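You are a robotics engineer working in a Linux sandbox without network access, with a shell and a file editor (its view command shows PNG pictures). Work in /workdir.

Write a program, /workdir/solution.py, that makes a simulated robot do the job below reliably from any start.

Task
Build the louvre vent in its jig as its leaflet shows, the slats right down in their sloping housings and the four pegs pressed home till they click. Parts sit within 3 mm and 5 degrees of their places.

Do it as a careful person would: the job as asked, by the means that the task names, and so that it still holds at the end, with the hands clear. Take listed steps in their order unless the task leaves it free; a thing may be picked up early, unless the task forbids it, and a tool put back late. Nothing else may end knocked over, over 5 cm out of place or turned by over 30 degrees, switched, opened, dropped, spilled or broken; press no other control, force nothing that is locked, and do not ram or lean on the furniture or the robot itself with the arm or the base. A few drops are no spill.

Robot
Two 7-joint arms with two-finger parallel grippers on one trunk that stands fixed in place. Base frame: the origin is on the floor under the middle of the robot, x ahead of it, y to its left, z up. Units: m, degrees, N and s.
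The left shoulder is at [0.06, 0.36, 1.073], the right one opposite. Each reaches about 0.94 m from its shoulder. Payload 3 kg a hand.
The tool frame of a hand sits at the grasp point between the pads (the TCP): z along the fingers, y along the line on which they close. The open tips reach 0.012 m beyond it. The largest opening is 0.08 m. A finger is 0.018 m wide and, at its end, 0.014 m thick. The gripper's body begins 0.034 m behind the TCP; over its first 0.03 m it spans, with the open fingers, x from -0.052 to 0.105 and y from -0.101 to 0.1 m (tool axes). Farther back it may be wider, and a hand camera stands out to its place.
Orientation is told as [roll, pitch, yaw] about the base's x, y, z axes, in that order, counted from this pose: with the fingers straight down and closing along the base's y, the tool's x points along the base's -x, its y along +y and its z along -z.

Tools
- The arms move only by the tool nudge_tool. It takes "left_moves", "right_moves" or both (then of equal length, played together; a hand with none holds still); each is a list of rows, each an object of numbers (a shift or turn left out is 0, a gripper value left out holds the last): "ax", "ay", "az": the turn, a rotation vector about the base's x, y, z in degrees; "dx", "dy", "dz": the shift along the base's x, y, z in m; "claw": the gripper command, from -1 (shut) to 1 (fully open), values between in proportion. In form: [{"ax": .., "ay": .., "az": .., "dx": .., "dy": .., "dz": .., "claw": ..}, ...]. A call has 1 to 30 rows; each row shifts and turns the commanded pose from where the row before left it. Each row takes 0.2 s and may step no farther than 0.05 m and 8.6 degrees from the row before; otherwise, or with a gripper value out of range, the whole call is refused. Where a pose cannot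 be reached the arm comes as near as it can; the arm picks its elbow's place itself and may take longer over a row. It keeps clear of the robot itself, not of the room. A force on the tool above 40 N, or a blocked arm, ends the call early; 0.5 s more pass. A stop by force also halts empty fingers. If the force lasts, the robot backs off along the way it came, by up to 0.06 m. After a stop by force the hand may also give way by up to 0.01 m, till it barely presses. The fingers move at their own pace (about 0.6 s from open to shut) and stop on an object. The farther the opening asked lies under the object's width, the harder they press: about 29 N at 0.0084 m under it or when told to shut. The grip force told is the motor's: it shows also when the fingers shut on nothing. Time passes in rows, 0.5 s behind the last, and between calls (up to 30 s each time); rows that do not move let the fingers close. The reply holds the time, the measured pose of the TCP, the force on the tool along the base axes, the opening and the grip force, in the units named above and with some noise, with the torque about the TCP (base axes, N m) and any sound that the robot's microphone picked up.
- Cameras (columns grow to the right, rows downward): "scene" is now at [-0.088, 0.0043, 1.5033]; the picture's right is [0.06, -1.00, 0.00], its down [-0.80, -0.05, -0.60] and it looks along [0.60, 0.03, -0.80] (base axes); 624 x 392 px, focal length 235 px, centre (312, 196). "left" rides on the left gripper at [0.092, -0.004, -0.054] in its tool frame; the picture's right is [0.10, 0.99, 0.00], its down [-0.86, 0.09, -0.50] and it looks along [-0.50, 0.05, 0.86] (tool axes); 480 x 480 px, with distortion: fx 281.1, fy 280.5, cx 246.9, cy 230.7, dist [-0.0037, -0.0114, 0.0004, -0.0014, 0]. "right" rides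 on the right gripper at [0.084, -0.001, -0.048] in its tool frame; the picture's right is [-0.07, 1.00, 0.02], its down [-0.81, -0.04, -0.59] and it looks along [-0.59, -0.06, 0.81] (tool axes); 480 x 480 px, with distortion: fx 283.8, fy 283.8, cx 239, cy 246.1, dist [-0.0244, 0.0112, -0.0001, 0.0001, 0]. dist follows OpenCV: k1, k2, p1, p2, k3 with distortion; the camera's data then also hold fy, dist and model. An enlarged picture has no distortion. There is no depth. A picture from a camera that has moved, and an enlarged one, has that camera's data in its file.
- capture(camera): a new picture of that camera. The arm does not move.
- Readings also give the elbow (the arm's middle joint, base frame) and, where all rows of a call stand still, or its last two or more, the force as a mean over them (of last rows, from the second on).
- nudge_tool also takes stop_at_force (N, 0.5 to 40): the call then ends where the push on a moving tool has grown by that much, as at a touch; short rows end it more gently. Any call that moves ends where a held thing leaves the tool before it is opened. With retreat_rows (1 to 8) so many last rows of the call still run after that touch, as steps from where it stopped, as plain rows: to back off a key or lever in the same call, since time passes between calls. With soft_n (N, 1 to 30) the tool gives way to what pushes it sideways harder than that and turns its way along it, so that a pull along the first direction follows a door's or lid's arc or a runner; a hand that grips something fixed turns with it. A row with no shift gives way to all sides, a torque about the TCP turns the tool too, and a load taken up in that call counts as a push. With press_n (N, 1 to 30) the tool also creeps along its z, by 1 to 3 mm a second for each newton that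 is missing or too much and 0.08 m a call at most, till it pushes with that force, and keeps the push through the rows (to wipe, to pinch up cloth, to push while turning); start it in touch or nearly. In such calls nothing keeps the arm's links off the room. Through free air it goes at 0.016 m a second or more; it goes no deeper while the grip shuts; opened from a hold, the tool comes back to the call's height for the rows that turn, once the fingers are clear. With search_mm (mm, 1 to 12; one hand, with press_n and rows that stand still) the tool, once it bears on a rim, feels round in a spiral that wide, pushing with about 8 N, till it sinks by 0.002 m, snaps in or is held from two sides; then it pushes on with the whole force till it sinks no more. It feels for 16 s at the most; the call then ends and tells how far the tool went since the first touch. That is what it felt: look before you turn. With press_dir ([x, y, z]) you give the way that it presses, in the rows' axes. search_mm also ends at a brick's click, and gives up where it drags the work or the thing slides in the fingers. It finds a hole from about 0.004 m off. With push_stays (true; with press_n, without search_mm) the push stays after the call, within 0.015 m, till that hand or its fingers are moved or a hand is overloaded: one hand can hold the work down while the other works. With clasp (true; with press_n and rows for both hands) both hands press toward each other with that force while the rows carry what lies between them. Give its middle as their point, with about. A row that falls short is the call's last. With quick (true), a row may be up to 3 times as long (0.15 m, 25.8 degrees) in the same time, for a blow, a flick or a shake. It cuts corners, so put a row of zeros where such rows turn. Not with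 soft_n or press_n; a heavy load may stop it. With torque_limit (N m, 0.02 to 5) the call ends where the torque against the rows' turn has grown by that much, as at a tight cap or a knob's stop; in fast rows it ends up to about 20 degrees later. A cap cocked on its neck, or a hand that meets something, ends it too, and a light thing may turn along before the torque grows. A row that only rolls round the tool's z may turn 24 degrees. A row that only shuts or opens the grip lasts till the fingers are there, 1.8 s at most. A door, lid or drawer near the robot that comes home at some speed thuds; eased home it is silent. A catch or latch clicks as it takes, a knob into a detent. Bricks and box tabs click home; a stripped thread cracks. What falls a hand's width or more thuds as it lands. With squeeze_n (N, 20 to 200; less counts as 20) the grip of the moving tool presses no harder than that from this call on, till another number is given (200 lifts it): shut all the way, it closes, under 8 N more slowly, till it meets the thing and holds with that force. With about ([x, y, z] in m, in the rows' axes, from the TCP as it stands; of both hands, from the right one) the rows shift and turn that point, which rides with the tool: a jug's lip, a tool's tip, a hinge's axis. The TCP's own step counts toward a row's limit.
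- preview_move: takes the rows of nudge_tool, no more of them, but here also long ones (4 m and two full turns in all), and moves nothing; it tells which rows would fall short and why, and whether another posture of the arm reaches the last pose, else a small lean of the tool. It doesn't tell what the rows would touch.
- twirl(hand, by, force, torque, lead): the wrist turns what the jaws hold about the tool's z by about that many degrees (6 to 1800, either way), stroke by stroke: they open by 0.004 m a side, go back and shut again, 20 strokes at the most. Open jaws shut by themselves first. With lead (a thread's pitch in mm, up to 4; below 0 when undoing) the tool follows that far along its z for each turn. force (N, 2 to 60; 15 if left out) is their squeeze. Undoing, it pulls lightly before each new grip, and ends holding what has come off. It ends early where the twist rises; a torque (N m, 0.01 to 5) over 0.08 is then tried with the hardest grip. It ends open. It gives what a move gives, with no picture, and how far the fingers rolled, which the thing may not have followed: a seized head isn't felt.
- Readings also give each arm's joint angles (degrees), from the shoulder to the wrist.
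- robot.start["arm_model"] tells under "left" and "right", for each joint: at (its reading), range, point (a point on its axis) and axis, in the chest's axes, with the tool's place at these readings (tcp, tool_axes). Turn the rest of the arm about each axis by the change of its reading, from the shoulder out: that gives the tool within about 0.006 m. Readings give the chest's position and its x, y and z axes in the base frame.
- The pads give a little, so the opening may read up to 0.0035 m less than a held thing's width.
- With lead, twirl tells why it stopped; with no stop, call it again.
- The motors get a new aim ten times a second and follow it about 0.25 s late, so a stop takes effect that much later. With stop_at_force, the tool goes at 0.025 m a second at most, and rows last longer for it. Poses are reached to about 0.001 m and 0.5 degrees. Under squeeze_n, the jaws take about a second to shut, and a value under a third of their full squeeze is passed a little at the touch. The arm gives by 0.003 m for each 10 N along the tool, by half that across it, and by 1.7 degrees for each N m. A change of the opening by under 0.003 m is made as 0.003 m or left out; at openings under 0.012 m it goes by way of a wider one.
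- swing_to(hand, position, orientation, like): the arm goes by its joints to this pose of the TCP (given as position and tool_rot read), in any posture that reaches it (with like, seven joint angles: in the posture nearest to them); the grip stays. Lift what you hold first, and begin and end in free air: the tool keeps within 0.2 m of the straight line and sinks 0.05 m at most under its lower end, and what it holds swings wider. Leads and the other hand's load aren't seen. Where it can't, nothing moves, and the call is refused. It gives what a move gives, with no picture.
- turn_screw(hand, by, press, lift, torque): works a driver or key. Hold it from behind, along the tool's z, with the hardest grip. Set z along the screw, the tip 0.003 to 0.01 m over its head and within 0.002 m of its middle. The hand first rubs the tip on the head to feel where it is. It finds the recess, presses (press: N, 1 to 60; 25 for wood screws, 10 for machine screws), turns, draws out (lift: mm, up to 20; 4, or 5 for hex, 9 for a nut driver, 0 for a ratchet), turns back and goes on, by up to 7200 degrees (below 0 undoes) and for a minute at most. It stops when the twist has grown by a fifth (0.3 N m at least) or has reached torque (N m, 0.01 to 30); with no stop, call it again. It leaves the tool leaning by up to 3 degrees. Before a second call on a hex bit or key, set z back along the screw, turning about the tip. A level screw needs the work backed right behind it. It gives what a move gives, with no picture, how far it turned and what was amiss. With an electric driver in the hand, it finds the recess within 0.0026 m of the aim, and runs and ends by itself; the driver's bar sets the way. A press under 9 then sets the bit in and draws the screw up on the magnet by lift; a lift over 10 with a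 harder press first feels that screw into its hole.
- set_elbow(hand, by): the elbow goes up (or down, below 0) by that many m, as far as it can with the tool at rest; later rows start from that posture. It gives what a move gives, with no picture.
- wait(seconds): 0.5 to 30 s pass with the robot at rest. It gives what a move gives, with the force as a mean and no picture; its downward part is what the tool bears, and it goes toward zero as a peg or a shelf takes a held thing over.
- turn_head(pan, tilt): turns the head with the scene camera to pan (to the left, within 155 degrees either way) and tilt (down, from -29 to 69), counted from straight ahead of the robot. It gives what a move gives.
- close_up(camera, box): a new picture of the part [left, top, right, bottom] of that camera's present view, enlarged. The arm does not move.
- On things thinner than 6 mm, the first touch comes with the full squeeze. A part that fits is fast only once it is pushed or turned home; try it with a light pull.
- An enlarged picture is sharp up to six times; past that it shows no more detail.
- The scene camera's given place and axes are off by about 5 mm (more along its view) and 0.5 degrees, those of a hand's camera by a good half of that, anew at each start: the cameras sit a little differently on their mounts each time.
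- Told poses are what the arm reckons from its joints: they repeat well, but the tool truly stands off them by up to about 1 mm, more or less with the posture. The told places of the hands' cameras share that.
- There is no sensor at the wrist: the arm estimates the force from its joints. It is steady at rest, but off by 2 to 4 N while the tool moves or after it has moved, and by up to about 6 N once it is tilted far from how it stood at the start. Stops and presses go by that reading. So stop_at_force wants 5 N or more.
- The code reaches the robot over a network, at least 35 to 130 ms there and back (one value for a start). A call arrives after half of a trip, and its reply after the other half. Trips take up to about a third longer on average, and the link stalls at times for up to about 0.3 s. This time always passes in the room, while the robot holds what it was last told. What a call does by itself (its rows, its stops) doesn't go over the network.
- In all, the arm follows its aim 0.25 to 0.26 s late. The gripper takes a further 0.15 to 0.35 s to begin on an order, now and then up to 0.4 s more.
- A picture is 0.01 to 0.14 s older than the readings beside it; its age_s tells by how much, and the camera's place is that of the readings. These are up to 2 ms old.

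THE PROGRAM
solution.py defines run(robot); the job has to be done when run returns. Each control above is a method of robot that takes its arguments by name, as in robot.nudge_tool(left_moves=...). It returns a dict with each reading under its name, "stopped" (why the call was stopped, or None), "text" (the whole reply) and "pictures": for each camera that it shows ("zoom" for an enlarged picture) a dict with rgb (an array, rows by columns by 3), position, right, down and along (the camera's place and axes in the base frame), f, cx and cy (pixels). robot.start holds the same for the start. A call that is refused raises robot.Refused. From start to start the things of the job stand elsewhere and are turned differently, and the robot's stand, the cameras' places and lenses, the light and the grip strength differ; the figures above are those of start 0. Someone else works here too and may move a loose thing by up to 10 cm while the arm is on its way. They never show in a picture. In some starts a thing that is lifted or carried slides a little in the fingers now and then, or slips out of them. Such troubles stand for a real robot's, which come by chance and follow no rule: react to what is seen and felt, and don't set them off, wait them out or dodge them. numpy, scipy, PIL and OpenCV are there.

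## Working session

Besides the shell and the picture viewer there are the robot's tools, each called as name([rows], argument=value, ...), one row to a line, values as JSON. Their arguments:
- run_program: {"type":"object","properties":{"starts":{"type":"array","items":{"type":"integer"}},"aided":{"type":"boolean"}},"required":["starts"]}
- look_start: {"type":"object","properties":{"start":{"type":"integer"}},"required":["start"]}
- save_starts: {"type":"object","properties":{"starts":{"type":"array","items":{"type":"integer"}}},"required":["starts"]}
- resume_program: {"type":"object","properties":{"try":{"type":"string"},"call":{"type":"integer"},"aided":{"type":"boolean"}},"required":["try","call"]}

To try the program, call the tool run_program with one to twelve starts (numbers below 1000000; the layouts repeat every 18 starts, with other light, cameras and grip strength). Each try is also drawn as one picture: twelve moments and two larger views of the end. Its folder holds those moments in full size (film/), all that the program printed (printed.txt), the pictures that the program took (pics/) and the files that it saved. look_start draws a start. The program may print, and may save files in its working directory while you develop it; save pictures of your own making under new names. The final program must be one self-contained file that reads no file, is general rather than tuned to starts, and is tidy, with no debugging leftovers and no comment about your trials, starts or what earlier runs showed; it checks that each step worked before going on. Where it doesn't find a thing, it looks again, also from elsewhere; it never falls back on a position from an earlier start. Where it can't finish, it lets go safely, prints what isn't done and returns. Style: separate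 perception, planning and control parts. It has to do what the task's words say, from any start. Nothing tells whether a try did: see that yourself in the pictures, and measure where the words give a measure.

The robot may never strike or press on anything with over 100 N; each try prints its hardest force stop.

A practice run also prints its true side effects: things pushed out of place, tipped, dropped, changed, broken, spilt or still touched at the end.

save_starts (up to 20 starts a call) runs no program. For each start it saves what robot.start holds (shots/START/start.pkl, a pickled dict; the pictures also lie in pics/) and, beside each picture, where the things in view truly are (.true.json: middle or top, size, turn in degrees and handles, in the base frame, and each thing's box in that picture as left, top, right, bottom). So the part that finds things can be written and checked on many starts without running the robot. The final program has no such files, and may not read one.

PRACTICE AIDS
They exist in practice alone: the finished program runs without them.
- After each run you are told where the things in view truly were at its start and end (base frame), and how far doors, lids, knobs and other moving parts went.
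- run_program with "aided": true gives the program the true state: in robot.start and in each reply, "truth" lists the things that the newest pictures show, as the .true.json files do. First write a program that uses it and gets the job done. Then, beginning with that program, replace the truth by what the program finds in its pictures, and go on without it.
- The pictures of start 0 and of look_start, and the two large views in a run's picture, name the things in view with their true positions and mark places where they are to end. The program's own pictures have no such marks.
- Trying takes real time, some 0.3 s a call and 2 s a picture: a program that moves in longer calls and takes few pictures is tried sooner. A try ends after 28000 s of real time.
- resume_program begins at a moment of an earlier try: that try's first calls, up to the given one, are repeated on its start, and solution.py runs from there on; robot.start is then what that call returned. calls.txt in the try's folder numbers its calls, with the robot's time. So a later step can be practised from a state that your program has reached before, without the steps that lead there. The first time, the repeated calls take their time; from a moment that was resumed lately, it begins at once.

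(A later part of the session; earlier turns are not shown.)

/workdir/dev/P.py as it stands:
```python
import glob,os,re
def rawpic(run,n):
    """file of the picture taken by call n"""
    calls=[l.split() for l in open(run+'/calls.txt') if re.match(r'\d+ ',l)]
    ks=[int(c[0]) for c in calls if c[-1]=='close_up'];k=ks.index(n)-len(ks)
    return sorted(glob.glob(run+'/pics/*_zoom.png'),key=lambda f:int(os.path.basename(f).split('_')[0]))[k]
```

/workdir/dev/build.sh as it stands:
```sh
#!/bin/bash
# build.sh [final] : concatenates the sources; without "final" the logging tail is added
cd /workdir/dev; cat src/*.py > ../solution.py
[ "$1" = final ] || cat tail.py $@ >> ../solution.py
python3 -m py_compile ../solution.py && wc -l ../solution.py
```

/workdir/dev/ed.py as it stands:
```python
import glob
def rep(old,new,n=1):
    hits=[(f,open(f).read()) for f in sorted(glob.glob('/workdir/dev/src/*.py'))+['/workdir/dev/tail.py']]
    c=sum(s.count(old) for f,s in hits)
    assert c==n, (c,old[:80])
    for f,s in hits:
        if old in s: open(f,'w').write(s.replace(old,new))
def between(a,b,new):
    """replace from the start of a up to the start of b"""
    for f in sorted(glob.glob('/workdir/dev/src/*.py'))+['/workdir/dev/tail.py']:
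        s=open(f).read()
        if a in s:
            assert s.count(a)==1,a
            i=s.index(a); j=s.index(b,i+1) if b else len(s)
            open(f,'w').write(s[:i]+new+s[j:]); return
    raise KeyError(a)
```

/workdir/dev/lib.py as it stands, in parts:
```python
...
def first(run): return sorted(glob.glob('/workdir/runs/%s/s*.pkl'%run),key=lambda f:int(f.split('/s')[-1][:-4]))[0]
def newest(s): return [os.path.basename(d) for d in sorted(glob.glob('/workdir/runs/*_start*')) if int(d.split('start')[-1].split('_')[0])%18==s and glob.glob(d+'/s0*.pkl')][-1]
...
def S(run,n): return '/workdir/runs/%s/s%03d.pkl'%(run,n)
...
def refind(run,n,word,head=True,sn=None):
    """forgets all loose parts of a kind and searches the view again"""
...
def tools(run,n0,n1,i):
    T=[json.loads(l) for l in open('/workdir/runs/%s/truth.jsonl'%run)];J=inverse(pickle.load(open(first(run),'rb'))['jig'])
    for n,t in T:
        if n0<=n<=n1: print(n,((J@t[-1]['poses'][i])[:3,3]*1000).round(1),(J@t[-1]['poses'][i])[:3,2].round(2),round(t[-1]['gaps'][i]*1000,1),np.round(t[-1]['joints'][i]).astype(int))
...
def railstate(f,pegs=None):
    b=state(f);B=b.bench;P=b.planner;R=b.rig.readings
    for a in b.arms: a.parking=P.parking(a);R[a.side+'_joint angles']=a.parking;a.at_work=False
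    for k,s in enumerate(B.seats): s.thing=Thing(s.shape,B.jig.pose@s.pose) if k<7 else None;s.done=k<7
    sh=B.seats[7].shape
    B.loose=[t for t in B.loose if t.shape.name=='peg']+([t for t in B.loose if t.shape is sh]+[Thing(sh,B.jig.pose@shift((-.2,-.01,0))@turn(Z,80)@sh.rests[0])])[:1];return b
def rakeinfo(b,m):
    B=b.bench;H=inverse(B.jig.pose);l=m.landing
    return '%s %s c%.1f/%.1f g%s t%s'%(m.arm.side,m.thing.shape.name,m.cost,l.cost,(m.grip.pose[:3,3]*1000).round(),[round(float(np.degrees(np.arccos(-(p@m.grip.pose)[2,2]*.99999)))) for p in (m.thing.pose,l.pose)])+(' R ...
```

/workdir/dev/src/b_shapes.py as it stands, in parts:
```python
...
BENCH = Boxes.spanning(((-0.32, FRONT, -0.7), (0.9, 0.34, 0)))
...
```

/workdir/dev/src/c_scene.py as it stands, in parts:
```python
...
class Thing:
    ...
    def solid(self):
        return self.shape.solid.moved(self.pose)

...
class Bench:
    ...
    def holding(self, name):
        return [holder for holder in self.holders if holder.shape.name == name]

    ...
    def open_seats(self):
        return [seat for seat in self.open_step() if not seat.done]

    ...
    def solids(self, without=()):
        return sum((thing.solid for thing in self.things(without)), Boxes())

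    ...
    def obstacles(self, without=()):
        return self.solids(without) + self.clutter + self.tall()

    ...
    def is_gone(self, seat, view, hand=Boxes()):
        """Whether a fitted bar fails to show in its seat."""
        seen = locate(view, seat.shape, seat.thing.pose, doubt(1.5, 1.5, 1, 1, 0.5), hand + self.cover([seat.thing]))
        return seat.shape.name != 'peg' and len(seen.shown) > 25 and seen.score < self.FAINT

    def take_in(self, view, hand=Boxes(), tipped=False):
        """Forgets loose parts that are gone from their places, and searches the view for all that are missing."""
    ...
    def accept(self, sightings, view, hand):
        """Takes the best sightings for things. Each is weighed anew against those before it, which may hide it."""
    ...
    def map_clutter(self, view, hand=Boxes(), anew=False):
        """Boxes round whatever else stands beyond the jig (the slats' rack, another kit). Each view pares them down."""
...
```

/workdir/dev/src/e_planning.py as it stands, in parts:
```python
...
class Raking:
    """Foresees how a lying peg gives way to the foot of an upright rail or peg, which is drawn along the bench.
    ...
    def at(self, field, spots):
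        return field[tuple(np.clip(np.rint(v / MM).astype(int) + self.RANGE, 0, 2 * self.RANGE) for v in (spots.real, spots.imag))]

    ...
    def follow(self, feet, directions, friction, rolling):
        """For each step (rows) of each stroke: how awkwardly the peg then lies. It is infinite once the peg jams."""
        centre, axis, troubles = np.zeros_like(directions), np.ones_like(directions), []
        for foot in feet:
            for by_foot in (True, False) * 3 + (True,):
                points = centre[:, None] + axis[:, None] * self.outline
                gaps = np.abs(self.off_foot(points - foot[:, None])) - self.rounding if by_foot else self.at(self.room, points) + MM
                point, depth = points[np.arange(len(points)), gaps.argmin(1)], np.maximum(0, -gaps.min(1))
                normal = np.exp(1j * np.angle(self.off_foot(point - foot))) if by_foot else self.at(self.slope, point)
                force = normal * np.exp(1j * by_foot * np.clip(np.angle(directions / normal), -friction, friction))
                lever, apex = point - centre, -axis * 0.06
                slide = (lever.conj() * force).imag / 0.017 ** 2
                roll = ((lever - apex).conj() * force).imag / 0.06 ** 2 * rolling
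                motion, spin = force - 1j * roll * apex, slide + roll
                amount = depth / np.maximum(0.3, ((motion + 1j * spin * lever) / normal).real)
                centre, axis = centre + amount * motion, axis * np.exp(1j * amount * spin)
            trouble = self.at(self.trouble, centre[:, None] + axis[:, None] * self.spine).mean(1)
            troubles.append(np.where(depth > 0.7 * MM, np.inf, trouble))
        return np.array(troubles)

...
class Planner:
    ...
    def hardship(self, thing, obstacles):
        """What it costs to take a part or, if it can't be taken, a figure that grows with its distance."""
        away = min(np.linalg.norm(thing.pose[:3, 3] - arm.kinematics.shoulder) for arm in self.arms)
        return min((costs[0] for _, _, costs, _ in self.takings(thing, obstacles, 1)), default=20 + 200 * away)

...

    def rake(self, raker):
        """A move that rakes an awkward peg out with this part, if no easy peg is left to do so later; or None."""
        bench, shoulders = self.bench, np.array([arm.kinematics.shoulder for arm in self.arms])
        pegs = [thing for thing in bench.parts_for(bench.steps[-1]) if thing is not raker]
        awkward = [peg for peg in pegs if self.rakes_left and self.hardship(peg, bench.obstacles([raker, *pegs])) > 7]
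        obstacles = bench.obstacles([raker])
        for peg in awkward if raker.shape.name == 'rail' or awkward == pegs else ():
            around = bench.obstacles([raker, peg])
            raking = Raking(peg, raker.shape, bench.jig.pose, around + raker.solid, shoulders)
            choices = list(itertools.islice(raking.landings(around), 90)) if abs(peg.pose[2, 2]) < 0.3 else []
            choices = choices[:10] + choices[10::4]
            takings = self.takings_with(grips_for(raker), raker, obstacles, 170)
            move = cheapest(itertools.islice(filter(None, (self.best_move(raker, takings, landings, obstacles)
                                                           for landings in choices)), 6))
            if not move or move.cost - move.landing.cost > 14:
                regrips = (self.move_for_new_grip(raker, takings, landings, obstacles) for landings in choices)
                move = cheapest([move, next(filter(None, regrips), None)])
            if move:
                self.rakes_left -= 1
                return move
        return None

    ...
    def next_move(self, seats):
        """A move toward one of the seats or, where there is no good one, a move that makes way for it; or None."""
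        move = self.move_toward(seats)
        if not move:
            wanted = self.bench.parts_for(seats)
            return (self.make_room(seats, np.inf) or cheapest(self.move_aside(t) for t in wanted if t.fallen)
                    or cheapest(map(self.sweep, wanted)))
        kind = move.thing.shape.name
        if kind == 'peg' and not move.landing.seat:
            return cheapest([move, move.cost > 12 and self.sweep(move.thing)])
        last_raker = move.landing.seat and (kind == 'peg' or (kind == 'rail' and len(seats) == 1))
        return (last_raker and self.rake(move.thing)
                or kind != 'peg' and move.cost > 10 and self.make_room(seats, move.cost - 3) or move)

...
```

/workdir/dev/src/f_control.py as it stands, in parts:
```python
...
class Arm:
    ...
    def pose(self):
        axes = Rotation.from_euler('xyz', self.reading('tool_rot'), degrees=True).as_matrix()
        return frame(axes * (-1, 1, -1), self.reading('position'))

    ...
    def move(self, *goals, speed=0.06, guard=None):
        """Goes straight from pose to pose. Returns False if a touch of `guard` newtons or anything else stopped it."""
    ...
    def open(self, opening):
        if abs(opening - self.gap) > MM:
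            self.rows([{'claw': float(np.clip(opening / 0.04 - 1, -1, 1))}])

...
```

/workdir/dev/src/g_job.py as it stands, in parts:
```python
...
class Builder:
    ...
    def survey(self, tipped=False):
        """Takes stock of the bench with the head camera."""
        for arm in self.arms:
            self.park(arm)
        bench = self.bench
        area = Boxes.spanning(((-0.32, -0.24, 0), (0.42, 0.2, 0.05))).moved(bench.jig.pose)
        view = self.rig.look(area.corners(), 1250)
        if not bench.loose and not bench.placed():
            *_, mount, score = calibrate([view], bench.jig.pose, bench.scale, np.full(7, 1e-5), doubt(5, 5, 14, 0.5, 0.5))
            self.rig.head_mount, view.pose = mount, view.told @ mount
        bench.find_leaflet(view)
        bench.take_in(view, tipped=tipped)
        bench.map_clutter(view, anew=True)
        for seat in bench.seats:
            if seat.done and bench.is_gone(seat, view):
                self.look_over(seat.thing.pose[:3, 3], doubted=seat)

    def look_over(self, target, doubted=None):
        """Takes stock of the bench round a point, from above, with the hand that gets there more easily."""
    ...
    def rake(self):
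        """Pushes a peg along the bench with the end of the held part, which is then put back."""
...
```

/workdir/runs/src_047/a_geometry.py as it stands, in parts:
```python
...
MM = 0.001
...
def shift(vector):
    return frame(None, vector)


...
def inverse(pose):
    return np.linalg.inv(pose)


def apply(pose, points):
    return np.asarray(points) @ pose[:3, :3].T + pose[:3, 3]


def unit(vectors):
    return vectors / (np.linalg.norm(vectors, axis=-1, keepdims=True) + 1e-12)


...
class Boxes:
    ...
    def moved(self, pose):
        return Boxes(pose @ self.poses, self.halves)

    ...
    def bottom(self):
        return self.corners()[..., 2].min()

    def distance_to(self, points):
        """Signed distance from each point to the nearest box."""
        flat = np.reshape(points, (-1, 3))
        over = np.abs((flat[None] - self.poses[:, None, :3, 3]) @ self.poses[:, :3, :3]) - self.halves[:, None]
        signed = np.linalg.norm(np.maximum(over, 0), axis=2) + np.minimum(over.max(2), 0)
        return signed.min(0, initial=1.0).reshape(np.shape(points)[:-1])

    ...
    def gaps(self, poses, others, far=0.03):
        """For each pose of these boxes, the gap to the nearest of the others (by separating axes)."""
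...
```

```bash
cd /workdir; W=200 dev/L 115 "PLAN|SETBACK|HARD|POST|felt|row" | head -32; dev/T 054_start115 peg 415 600 | cut -c1-700; dev/T 054_start115 rail 425 500 | cut -c1-700
```

```text
/workdir/runs/054_start115
#425 PLAN 15s left rail [0 -0.2] -> [0.3 -0.06] cost -14.22 grip [-46 0 16] w22 s0 tilts [12 87] rise 0 RAKE [266.68 -79.05] [-92 0]
   #453 nudge_tool row 6 (left hand): F changed by as much as was asked; the c []
#459 PLAN 4s left rail [0 -0.2] -> front rail cost 1.2 grip [0 0 22] w22 s0 tilts [0 0] rise 16
front rail felt 0.3 seen 1.6
#502 PLAN 9s right peg [0.22 -0.17] -> [-0.14 -0.17] cost 5.67 grip [-7 0 18] w14 s0 tilts [15 15] rise 0
   #517 nudge_tool row 7 (right hand): F changed by as much as was asked; the  []
#519 PLAN 11s left peg [-0.14 -0.17] -> back right peg cost 3.53 grip [-7 0 23] w14 s0 tilts [15 70] rise 25
back right peg felt 0.4 seen 0.6
#559 PLAN 11s right peg [0.14 -0.13] -> [-0.02 -0.17] cost 5.63 grip [-5 0 17] w14 s14 tilts [2 2] rise 0
#584 PLAN 8s right peg [-0.02 -0.17] -> back left peg cost 2.37 grip [-8 0 21] w14 s0 tilts [42 42] rise 18
back left peg felt 0.2 seen 0.1
#622 PLAN 9s right peg [0.08 -0.14] -> [-0.08 -0.17] cost 3.85 grip [-9 -2 1] w51 s0 tilts [16 16] rise 0
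   #637 nudge_tool row 7 (right hand): F changed by as much as was asked; the  []
#643 PLAN 12s right peg [-0.08 -0.17] -> [0.21 -0.06] cost -1.62 grip [-8 0 21] w14 s0 tilts [42 42] rise 0 RAKE [175.99 -66.05] [-13.79 -2.43]
   #669 nudge_tool row 7 (right hand): F changed by as much as was asked; the  []
#678 PLAN 14s right peg [-0.08 -0.17] -> [0.2 -0.07] cost -1.35 grip [-8 0 21] w14 s0 tilts [42 42] rise 0 RAKE [167.16 -67.86] [-74 0]
#716 PLAN 2s left peg [-0.08 -0.17] -> front right peg cost 1.79 grip [-8 0 20] w14 s0 tilts [30 54] rise 18
front right peg felt 0.8 seen 0.1
#754 PLAN 2s left peg [0.16 -0.06] -> [0.04 -0.17] cost 4.74 grip [-7 -1 17] w14 s0 tilts [6 6] rise 0
#779 PLAN 0s right peg [0.04 -0.17] -> front left peg cost 1.53 grip [-8 0 20] w14 s0 tilts [30 54] rise 18
front left peg felt 0.5 seen 0.4
#415 peg 143 -131 6 y90 t85 & peg 214 -172 6 y-89 t85 & peg 266 -78 6 y-52 t85 & peg 83 -138 6 y-105 t85; #445 peg 179 -65 6 y97 t85; #446 peg 176 -65 6 y97 t85; #447 peg 176 -65 6 y98 t84; #511 peg 214 -172 76 y-88 t85; #512 peg -139 -170 76 y-27 t84; #513 peg -139 -169 76 y-27 t84; #515 peg -139 -170 65 y-27 t84; #516 peg -139 -169 15 y-29 t84; #517 peg -139 -170 6 y-26 t85; #529 peg -139 -170 74 y-29 t84; #530 peg -40 -42 135 y-70 t51; #531 peg 70 92 102 y-79 t0; #532 peg 70 91 102 y-79 t1; #534 peg 71 93 90 y-79 t0; #535 peg 72 92 81 y-79 t1; #538 peg 71 92 78 y-79 t1; #539 peg 71 93 65 y-79 t1; #542 peg 71 93 64 y-79 t1; #552 peg 71 91 57 y-78 t1; #553 peg 71 91 55 y-78 t2; #554 peg 71 
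#436 rail 3 -197 90 y-171 t0; #437 rail 185 -156 122 y115 t54; #438 rail 303 -63 155 y178 t99; #439 rail 303 -64 155 y178 t99; #443 rail 304 -64 145 y178 t99; #444 rail 303 -64 85 y178 t99; #445 rail 213 -64 84 y178 t99; #446 rail 211 -63 85 y178 t99; #447 rail 211 -64 155 y178 t99; #448 rail 3 -198 90 y-171 t1; #451 rail 2 -197 81 y-170 t0; #452 rail 3 -197 28 y-171 t1; #453 rail 3 -198 20 y-171 t0; #454 rail 3 -197 20 y-171 t0; #468 rail 3 -197 91 y-171 t0; #469 rail 0 -90 82 y179 t0; #470 rail 0 -91 82 y179 t0; #472 rail 0 -91 67 y179 t0; #473 rail 0 -91 57 y179 t1; #476 rail 0 -91 55 y179 t0; #477 rail 0 -90 48 y179 t0; #480 rail 1 -90 49 y179 t1; #481 rail 0 -90 32 y179 t0; #489 rail 1 
```

View /workdir/pics/a.png

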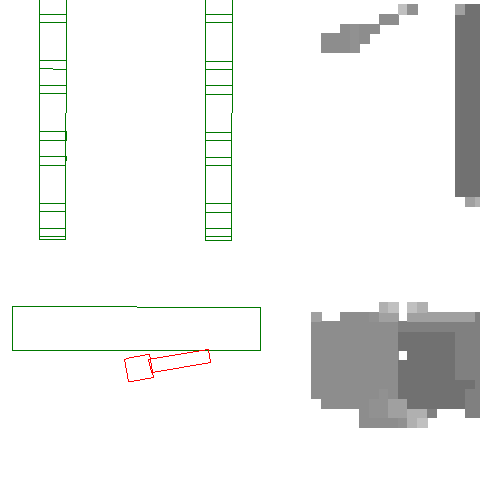

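```bash
cd /workdir; dev/R <<'E'
b=railstate(S('051_start109',917));B=b.bench;P=b.planner;H=inverse(B.jig.pose)
other,rail=B.loose;sh=np.array([a.kinematics.shoulder for a in b.arms]);around=B.obstacles([rail,other])
K=Raking(other,rail.shape,B.jig.pose,around,sh)
st=apply(inverse(K.ground)@B.jig.pose,[(.276,-.1188-.0114-g*MM,0) for g in (0.5,1.5,2.5,3.5,4.5)]);st=st[:,0]+1j*st[:,1];d=-K.facing*np.ones(5);feet=st+d*np.arange(1,56)[:,None]*K.STEP
for m in ((.5,0),(.5,3),(.3,0),(.3,3)):
    t=K.follow(feet,d,*m);print(m,np.isinf(t).argmax(0),(t[-1]*1000).round())
print(K.at(K.trouble,K.spine+0j).mean())
E
```

```text
(0.5, 0) [ 0  0 28 13  5] [36. 36. 35. 35. 34.]
(0.5, 3) [ 0  7 18  0  5] [27. 33. 49. 51. 51.]
(0.3, 0) [ 0 28 25  7  3] [36. 36. 36. 36. 35.]
(0.3, 3) [ 0 12 18  0  3] [27. 36. inf 52. inf]
0.1263198334178581
```

```bash
cd /workdir/dev; python3 - <<'E'
from ed import *
rep("np.where(depth > 0.7 * MM, np.inf, trouble)","np.where(depth > 1.7 * MM, np.inf, trouble)")
rep('''    def rake(self, raker):
        """A move that rakes an awkward peg out with this part, if no easy peg is left to do so later; or None."""''','''    def rake(self, raker, seat):
        """A move that rakes an awkward peg out with this part, before the part goes into its seat; or None."""''')
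rep('''        awkward = [peg for peg in pegs if self.rakes_left and self.hardship(peg, bench.obstacles([raker, *pegs])) > 7]
        obstacles = bench.obstacles([raker])
''','''        obstacles = bench.obstacles([raker])
        afterward = bench.obstacles([raker, *pegs]) + raker.shape.solid.moved(bench.jig.pose @ seat.pose)
        awkward = [peg for peg in pegs if self.rakes_left and self.hardship(peg, afterward) > 7]
''')
rep("self.rake(move.thing)\n","self.rake(move.thing, move.landing.seat)\n")
E
cd ..; nproc; cat > /tmp/rk.py <<'E'
import os
os.environ['OMP_NUM_THREADS']='1';os.environ['OPENBLAS_NUM_THREADS']='1'
exec(open('/workdir/dev/lib.py').read())
def one(f):
    b=railstate(f);B=b.bench;P=b.planner;out=[f.split('/')[-2]]
    for k in range(4):
        t0=time.time();m=P.next_move(B.open_seats())
        if not m: out.append('none');break
        if m.landing.seat: break
        out.append('%ds '%(time.time()-t0)+rakeinfo(b,m))
        if m.landing.raked: m.landing.raked.pose=shift(m.landing.stroke-unit(m.landing.stroke)*.005)@m.landing.raked.pose
        else: m.thing.pose=m.landing.pose
    pegs=[t for t in B.loose if t.shape.name=='peg']
    out.append(str([round(float(P.hardship(t,B.obstacles(B.loose))),1) for t in pegs]))
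    return ' | '.join(out).replace('  ',' ')
from multiprocessing import Pool
with Pool(os.cpu_count()) as p:
    for r in p.imap(one,[S('051_start109',917)]+[first(newest(L)) for L in range(18)]): print(r,flush=True)
E
python3 /tmp/rk.py
```

```text
2
051_start109 | 13s left rail c-8.7/-11.5 g[-1. 0. 17.] t[24, 66] RAKE 235 -126 6 t84 by [-110.  0.] lean 0 | [1.3]
051_start108 | 4s right rail c7.3/2.2 g[-84.  0. 14.] t[0, 0] aside | [1.5, 0.3, 0.3, 1.3]
051_start109 | 15s left rail c-3.0/-6.9 g[-35.  0. 17.] t[24, 84] RAKE 259 -138 6 t83 by [-108. -19.] lean 18 | [4.2, 2.9, 1.3, 2.0]
051_start110 | [0.3, 2.2, 2.3, 5.2]
022_start3 | [3.1, 1.6, 3.5, 5.4]
051_start112 | 18s left rail c-16.3/-18.8 g[-23.  0. 16.] t[24, 66] RAKE 253 -136 5 t84 by [-88. -32.] lean 0 | [0.3, 0.3, 0.3]
044_start5 | 15s left rail c0.1/-2.3 g[12. -0. 17.] t[24, 66] RAKE 273 -132 5 t84 by [-6. -5.] lean 0 | [6.8, 4.6, 0.3, 204.0]
044_start6 | 17s right rail c-2.5/-4.8 g[ 1. -0. 17.] t[24, 66] RAKE 165 -70 5 t84 by [-24.  4.] lean 0 | [1.4, 0.3, 4.6, 0.4]
051_start115 | 19s left rail c-14.3/-18.0 g[-35.  0. 17.] t[24, 75] RAKE 266 -79 6 t84 by [-92. -0.] lean 9 | 14s right rail c-12.3/-14.8 g[-13.  0. 17.] t[24, 66] RAKE 179 -79 6 t84 by [-78. -0.] lean 0 | [1.6, 2.2, 1.2, 1.5]
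024_start8 | [1.3, 0.3, 2.5, 1.1]
025_start9 | [3.0, 1.6, 0.3, 1.8]
029_start10 | [0.3, 1.6, 0.3, 0.3]
051_start119 | 18s left rail c-2.4/-6.2 g[-32. -0. 23.] t[12, 78] RAKE 267 -59 5 t83 by [-104. -18.] lean 0 | [4.0, 0.3, 1.1, 5.2]
051_start120 | 13s left rail c-13.2/-16.2 g[-25. -0. 18.] t[36, 54] RAKE 239 -135 5 t84 by [-108.  -0.] lean 0 | [0.3, 5.8, 1.5]
051_start121 | [2.5, 1.3, 1.7, 2.5]
044_start14 | 24s left rail c-4.1/-7.8 g[-45. -0. 17.] t[24, 84] RAKE 269 -137 5 t84 by [-45. -8.] lean 18 | [1.7, 4.7, 2.0]
044_start15 | [0.9, 1.3, 2.2, 3.7]
044_start16 | [2.8, 4.7, 2.0, 1.0]
044_start17 | [0.5, 1.8, 3.1]
```

```bash
cd /workdir/dev; python3 - <<'E'
from ed import *
between('''        holders = self.holding('block') if seen.shape.name == 'peg' and seen.pose[2, 2] > 0.9 else ()''','''    def accept(self, sightings, view, hand):''','''        holders = self.holding('block') if seen.shape.name == 'peg' and seen.pose[2, 2] > 0.9 else []
        solid, local = seen.shape.solid, inverse(self.jig.pose) @ seen.pose
        gap = solid.gaps(seen.pose, self.solids(holders))[0]
        if solid.moved(local).bottom() < 7 * MM:
            rests = np.abs(seen.pose[2, :3]).max() > 0.98 or gap < 9 * MM
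        else:
            rests = solid.gaps(shift(-Z * 8 * MM) @ seen.pose, self.solids([self.leaflet]))[0] < min(0, gap - MM)
        return misled < 2 and gap > -3.5 * MM and rests and BENCH.distance_to(local[None, :3, 3] - Z * 0.3)[0] < -3 * MM

''')
E
cd ..; W=200 dev/L 115 >/dev/null; sed -n '/^#337/,/^#414/p' runs/051_start115/log.txt | cut -c1-150; dev/T 051_start115 rail 330 414; dev/R <<'E'
r='051_start115'
tools(r,338,345,0)
for n in (679,720,799): refind(r,n,'peg',True,704)
E
```

```text
#337 PLAN 1s left rail [0.07, -0.18] -> front rail cost 1.23 grip [-0.0, 0.0, 22.0] w22 s0 tilts [0, 0] rise 16
   #344 nudge_tool row 6 (left hand): F changed by as much as was asked; the c []
 #344 take 0.95 [0.2, 0.4, 0.3, 0.0, 0.1, -0.0] gap 36.4
#344 SETBACK the fingers met something on their way to the rail
#353 take_in 11s missing {}
#357 take_in 0s missing {}
#360 take_in 0s missing {}
#363 take_in 0s missing {}
#366 take_in 0s missing {}
#369 take_in 0s missing {}
#372 take_in 0s missing {}
#375 take_in 0s missing {}
#375 PLAN 1s left rail [0.0, -0.2] -> front rail cost 1.2 grip [-0.0, 0.0, 22.0] w22 s0 tilts [0, 0] rise 16
   #384 nudge_tool row 3 (left hand): the held thing left the tool; the comman []
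 #384 take 0.94 [0.1, 0.0, -0.0, -0.0, 0.1, -0.1] gap 0.0
#384 SETBACK the rail did not come up freely
#392 take_in 11s missing {}
#396 take_in 0s missing {}
#399 take_in 0s missing {}
#402 take_in 0s missing {}
#405 take_in 0s missing {}
#408 take_in 0s missing {}
#411 take_in 0s missing {}
#414 take_in 0s missing {}
#332 rail 1 91 32 y0 t0; #343 rail 3 -199 20 y179 t0; #344 rail 3 -200 20 y179 t0; #384 rail 2 -198 20 y-171 t0
338 [  65.6 -185.2  112.9] [ 0.    0.01 -1.  ] 80.0 [  36   53    1   73   -2   54 -144]
339 [  65.6 -185.2  112.9] [ 0.    0.01 -1.  ] 80.0 [  36   53    1   73   -2   54 -144]
340 [  65.6 -185.2  112.9] [ 0.    0.01 -1.  ] 80.0 [  36   53    1   73   -2   54 -144]
341 [  65.6 -185.2  112.9] [ 0.    0.01 -1.  ] 36.4 [  36   53    1   73   -2   54 -144]
342 [  65.6 -186.3  103.7] [ 0.  0. -1.] 36.4 [  35   54    2   73   -2   52 -145]
343 [  65.1 -185.1   65.6] [ 0.01  0.   -1.  ] 36.4 [  35   58    2   72   -2   50 -145]
344 [  65.2 -185.3   53.6] [ 0.    0.01 -1.  ] 36.4 [  35   60    2   71   -3   50 -144]
345 [  65.4 -185.9  114.6] [ 0.    0.01 -1.  ] 36.4 [  35   53    3   73   -3   54 -144]
051_start115 679 23s ['262 -79 9 t83 0.78'] | true ['70 -91 42 t0', '-70 91 42 t0', '71 90 42 t0', '266 -78 6 t85']
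051_start115 720 21s ['263 -79 8 t83 0.78'] | true ['70 -91 42 t0', '-70 91 42 t0', '71 90 42 t0', '266 -78 6 t85']
051_start115 799 25s ['259 -79 12 t83 0.78'] | true ['70 -91 42 t0', '-70 91 42 t0', '71 90 42 t0', '266 -78 6 t85']
```

```bash
cd /workdir/dev; python3 - <<'E'
from ed import *
rep('''        bench.take_in(view, tipped=tipped)
        bench.map_clutter(view, anew=True)
        for seat in bench.seats:
            if seat.done and bench.is_gone(seat, view):
                self.look_over(seat.thing.pose[:3, 3], doubted=seat)
''','''        doubted = [seat for seat in bench.seats if seat.done and bench.is_gone(seat, view)]
        bench.take_in(view, tipped=tipped)
        bench.map_clutter(view, anew=True)
        for seat in doubted:
            if seat.thing:
                self.look_over(seat.thing.pose[:3, 3], doubted=seat)
''')
E
cd ..; grep -B12 -A12 "8.3 mm" runs/051_start119/log.txt | sed -e 's/\.0\b//g; s/, / /g' | cut -c1-140; dev/T 051_start108 "right stile" 0 110
```

```text
#462 PLAN 10s right peg [0.1 -0.17] -> back left peg cost 2.24 grip [-9 -0 19] w13 s0 tilts [42 42] rise 17
 #472 take 0.94 [0 0.3 -0.5 -0.4 0 0] gap 12
 #476 sight [87 91 91] [73] drift [-0.1 -1 -0] at [-0.1 0.8 43.3 0.1 0.3 0.1] F [2 -2 -1]
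 #480 sight [90 91 88] [77] drift [-0.6 -1.2 0] at [0.2 -0.6 20.9 -0.2 -0.1 -0.1] F [3 -2 -1]
 #484 sight [82 84] [79] drift [-0.8 -1.2 -0.2] at [0.5 0.6 4.3 0.6 0 -0.1] F [2 -2 2]
 #492 inspect back left peg [75 81] out 18.28 [-0.9 0.2 18.3 -0.5 -1.9 -0]
  pressed 10.95 [-3.4 -2 16.3] 0
  pressed 9.45 [-7.6 -6.6 29.4] 0
  pressed 8.95 [-7.6 -6.6 29.6] 0
  pressed 8.35 [-7.8 -7 29.8] 0
 #503 inspect back left peg [72 88] out 0.71 [0.4 0.2 0.7 -0.4 0.8 0]
back left peg felt 8.3 seen 0.7
#503 SETBACK the back left peg still stands 8.3 mm proud
#509 take_in 0s missing {}
 #512 inspect back left peg [72 88] out 0.68 [0.3 0.1 0.7 -0.1 0.7 0]
   #515 ['heard: snap']
  pressed 0.33 [-3.9 -5.9 17.1] 1
 #520 inspect back left peg [76 88] out 0.3 [-0.1 -0.4 -0.3 0.4 -0.2 0]
back left peg felt 0.3 seen 0.3
#520 PLAN 7s right peg [0.27 -0.2] -> [0.1 -0.17] cost 7.37 grip [-9 0 11] w13 s44 tilts [26 26] rise 0
 #529 take 0.95 [0 0.3 -0.6 -0.4 -0 0] gap 11.8
   #535 nudge_tool row 6 (right hand): F changed by as much as was asked; the  []
#541 take_in 9s missing {}
#541 PLAN 12s right peg [0.1 -0.17] -> [0.27 -0.07] cost -1.67 grip [-9 0 19] w13 s0 tilts [42 41] rise 0 RAKE [267.63 -59.17] [-55.05 23.87
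 #550 take 0.93 [-0.1 0.2 -0.3 0.1 0 -0] gap 12
#1 stile -277 85 19 y-7 t0; #83 stile -264 3 19 y-7 t0; #107 stile -264 4 89 y-7 t0; #108 stile 69 0 81 y0 t1; #109 stile 68 0 82 y0 t1
```

```bash
cd /workdir; cat dev/D | head -20; (K=40 timeout 560 dev/D 0 1 2 3 4 5 6 7 8 2>&1 | cut -c1-330)
```

```text
#!/bin/bash
# D layouts.. : dry runs (planner only), two at a time
printf '%s\n' "$@" | OMP_NUM_THREADS=1 OPENBLAS_NUM_THREADS=1 xargs -P2 -I{} bash -c 'echo "t=time.time();import io,contextlib
o=io.StringIO()
with contextlib.redirect_stdout(o): dry(first(newest({})))
print({},\"%ds\"%(time.time()-t),o.getvalue().strip())" | /workdir/dev/R'
0 40s park 0.38 Rst1 Rst0 Lsl1 <3 2s> Lsl2 <4 0s> Lsl1 <B4 0s> Lsl>4 Lsl1 Lra5 Lra>7 Lra1 Rpe4 <3 1s> Rpe>4 Rpe3 <B4 0s> Rpe>4 Rpe2 Rpe>5 Lpe2 <3 1s> <4 1s> | left 0
1 62s park 0.38 Lst1 <2 2s> Lst1 Lsl0 Lsl1 <4 0s> Lsl1 Lsl1 <4 0s> Lra5 Lra/-3 Lra1 Lpe>4 Lpe2 Lpe>5 Rpe2 <3 1s> <B4 0s> Lpe>5 <3 5s> Lpe2 Lpe>7 Lpe2 | left 0
2 53s park 0.38 Lst1 Lst1 Lsl0 Lsl1 <4 0s> Lsl1 Lsl1 <3 0s> Lra5 Lra1 Lpe>3 Lpe2 Lpe>5 Rpe2 Lpe>6 Lpe1 <B4 0s> Lpe>8 Lpe2 <B4 0s> | left 0
3 62s park 0.38 Lst0 Lra>0 Lst2 Lsl1 Lsl2 Lsl4 Lsl1 Lra2 Lra1 Lpe>4 Lpe2 Lpe>6 Rpe2 Lpe>7 Lpe2 <B4 0s> Lpe>8 Lpe2 <B4 0s> | left 0
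4 33s park 0.38 Lst1 Rst1 Lsl1 Lsl1 <4 0s> Lsl1 Lsl1 <4 0s> Lra3 Lra/-16 <B4 0s> Lra1 Lpe2 Lpe3 Rpe3 | left 1
6 53s park 0.38 Lst0 Rst1 <B3 0s> Lsl1 Lsl3 Lsl1 Lsl>6 <4 0s> Lsl3 Lra4 Rra/-2 Rra1 Rpe3 <3 0s> Rpe3 <3 0s> Rpe>3 Rpe2 Rpe>7 Rpe2 | left 0
5 112s park 0.38 Rst1 Rst1 Lsl1 <3 6s> Lsl1 <4 0s> Lsl6 Lsl>5 Lsl2 Lra4 Lra/0 Lra1 Rpe4 <3 1s> <B4 0s> Rpe>8 Lpe3 <2 5s> Lpe>9 Lpe/-7 Lpe2 Lpe2 <3 1s> | left 0
7 58s park 0.33 Lst1 Lst1 <B3 0s> Lsl1 Lsl3 Lsl1 Lsl>6 Lsl1 Lra5 Lra/-15 Lra1 Rpe>5 Lpe3 Rpe>6 Rpe2 Rpe>4 Rpe2 Lpe>8 <4 0s> Rpe2 | left 0
8 39s park 0.38 Rst0 Rst1 <B4 0s> Rsl1 Rra>0 Rsl2 Rsl1 <B4 0s> Rsl>9 Lsl4 Lra2 Lra1 Rpe2 Rpe>4 Rpe3 <B4 0s> Rpe>4 Rpe2 <B4 0s> Rpe>5 Rpe2 <B4 0s> | left 0
```

```bash
cd /workdir; (K=40 timeout 560 dev/D 9 10 11 12 13 14 15 16 17 2>&1 | sed 's/<B\?[1-9] [0-9]s> //g' | cut -c1-250); dev/build.sh; cp -r dev/src runs/src_055
```

```text
10 24s park 0.33 Rst0 Rst2 Rsl1 Rsl2 Rsl2 Rsl5 Rra2 Rra6 Rpe2 Rpe5 Rpe>3 Rpe2 Rpe>4 Rpe2 | left 0
9 36s park 0.38 Lst1 Rst3 Lsl0 Lsl1 Lsl1 Lra>1 Lsl1 Lra4 Lra1 Lpe3 Lpe4 Lpe>4 Lpe2 Lpe>5 Lpe2 | left 0
12 39s park 0.38 Lst1 Lst3 Lsl1 Lsl1 Lsl3 Lsl>7 Lsl2 Lra4 Lra/-13 Lra1 Lpe4 Lpe>5 Rpe2 Lpe8 | left 1
11 54s park 0.33 Lst1 Lst0 Lsl1 Lsl2 Lsl3 Lsl4 Lra1 Lra/-3 Lra1 Rpe6 Rpe>4 Rpe2 Rpe>7 Rpe2 Lpe>9 Rpe2 | left 0
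13 38s park 0.38 Lst0 Rst1 Lsl2 Lsl1 Lsl2 Lra>0 Lsl2 Lra3 Lra1 Rpe7 Lpe>5 Rpe2 Rpe6 Rpe>4 Rpe2 | left 0
14 43s park 0.38 Rst1 Lst1 Lsl1 Lsl4 Lsl1 Lsl>6 Lsl1 Lra3 Rra/-4 Rra2 Rpe>5 Lpe3 Rpe>8 Rpe2 Rpe5 | left 1
16 33s park 0.38 Lst1 Lst1 Lsl0 Lsl1 Lsl1 Lra>0 Lsl1 Lra5 Lra1 Lpe3 Lpe>4 Rpe2 Lpe>7 Lpe2 Lpe>8 Lpe1 | left 0
15 51s park 0.38 Rst1 Rst1 Lsl1 Lsl1 Lsl1 Lsl>8 Lsl5 Lra6 Lra1 Lpe>4 Lpe2 Rpe>5 Lpe3 Rpe>6 Rpe2 Rpe>7 Rpe2 | left 0
17 30s park 0.38 Rst1 Rst1 Lsl1 Lsl3 Lsl1 Lsl>6 Lsl1 Lra3 Lra1 Lpe>4 Lpe3 Rpe>5 Rpe2 Rpe>5 Lpe2 | left 1
2609 ../solution.py
```

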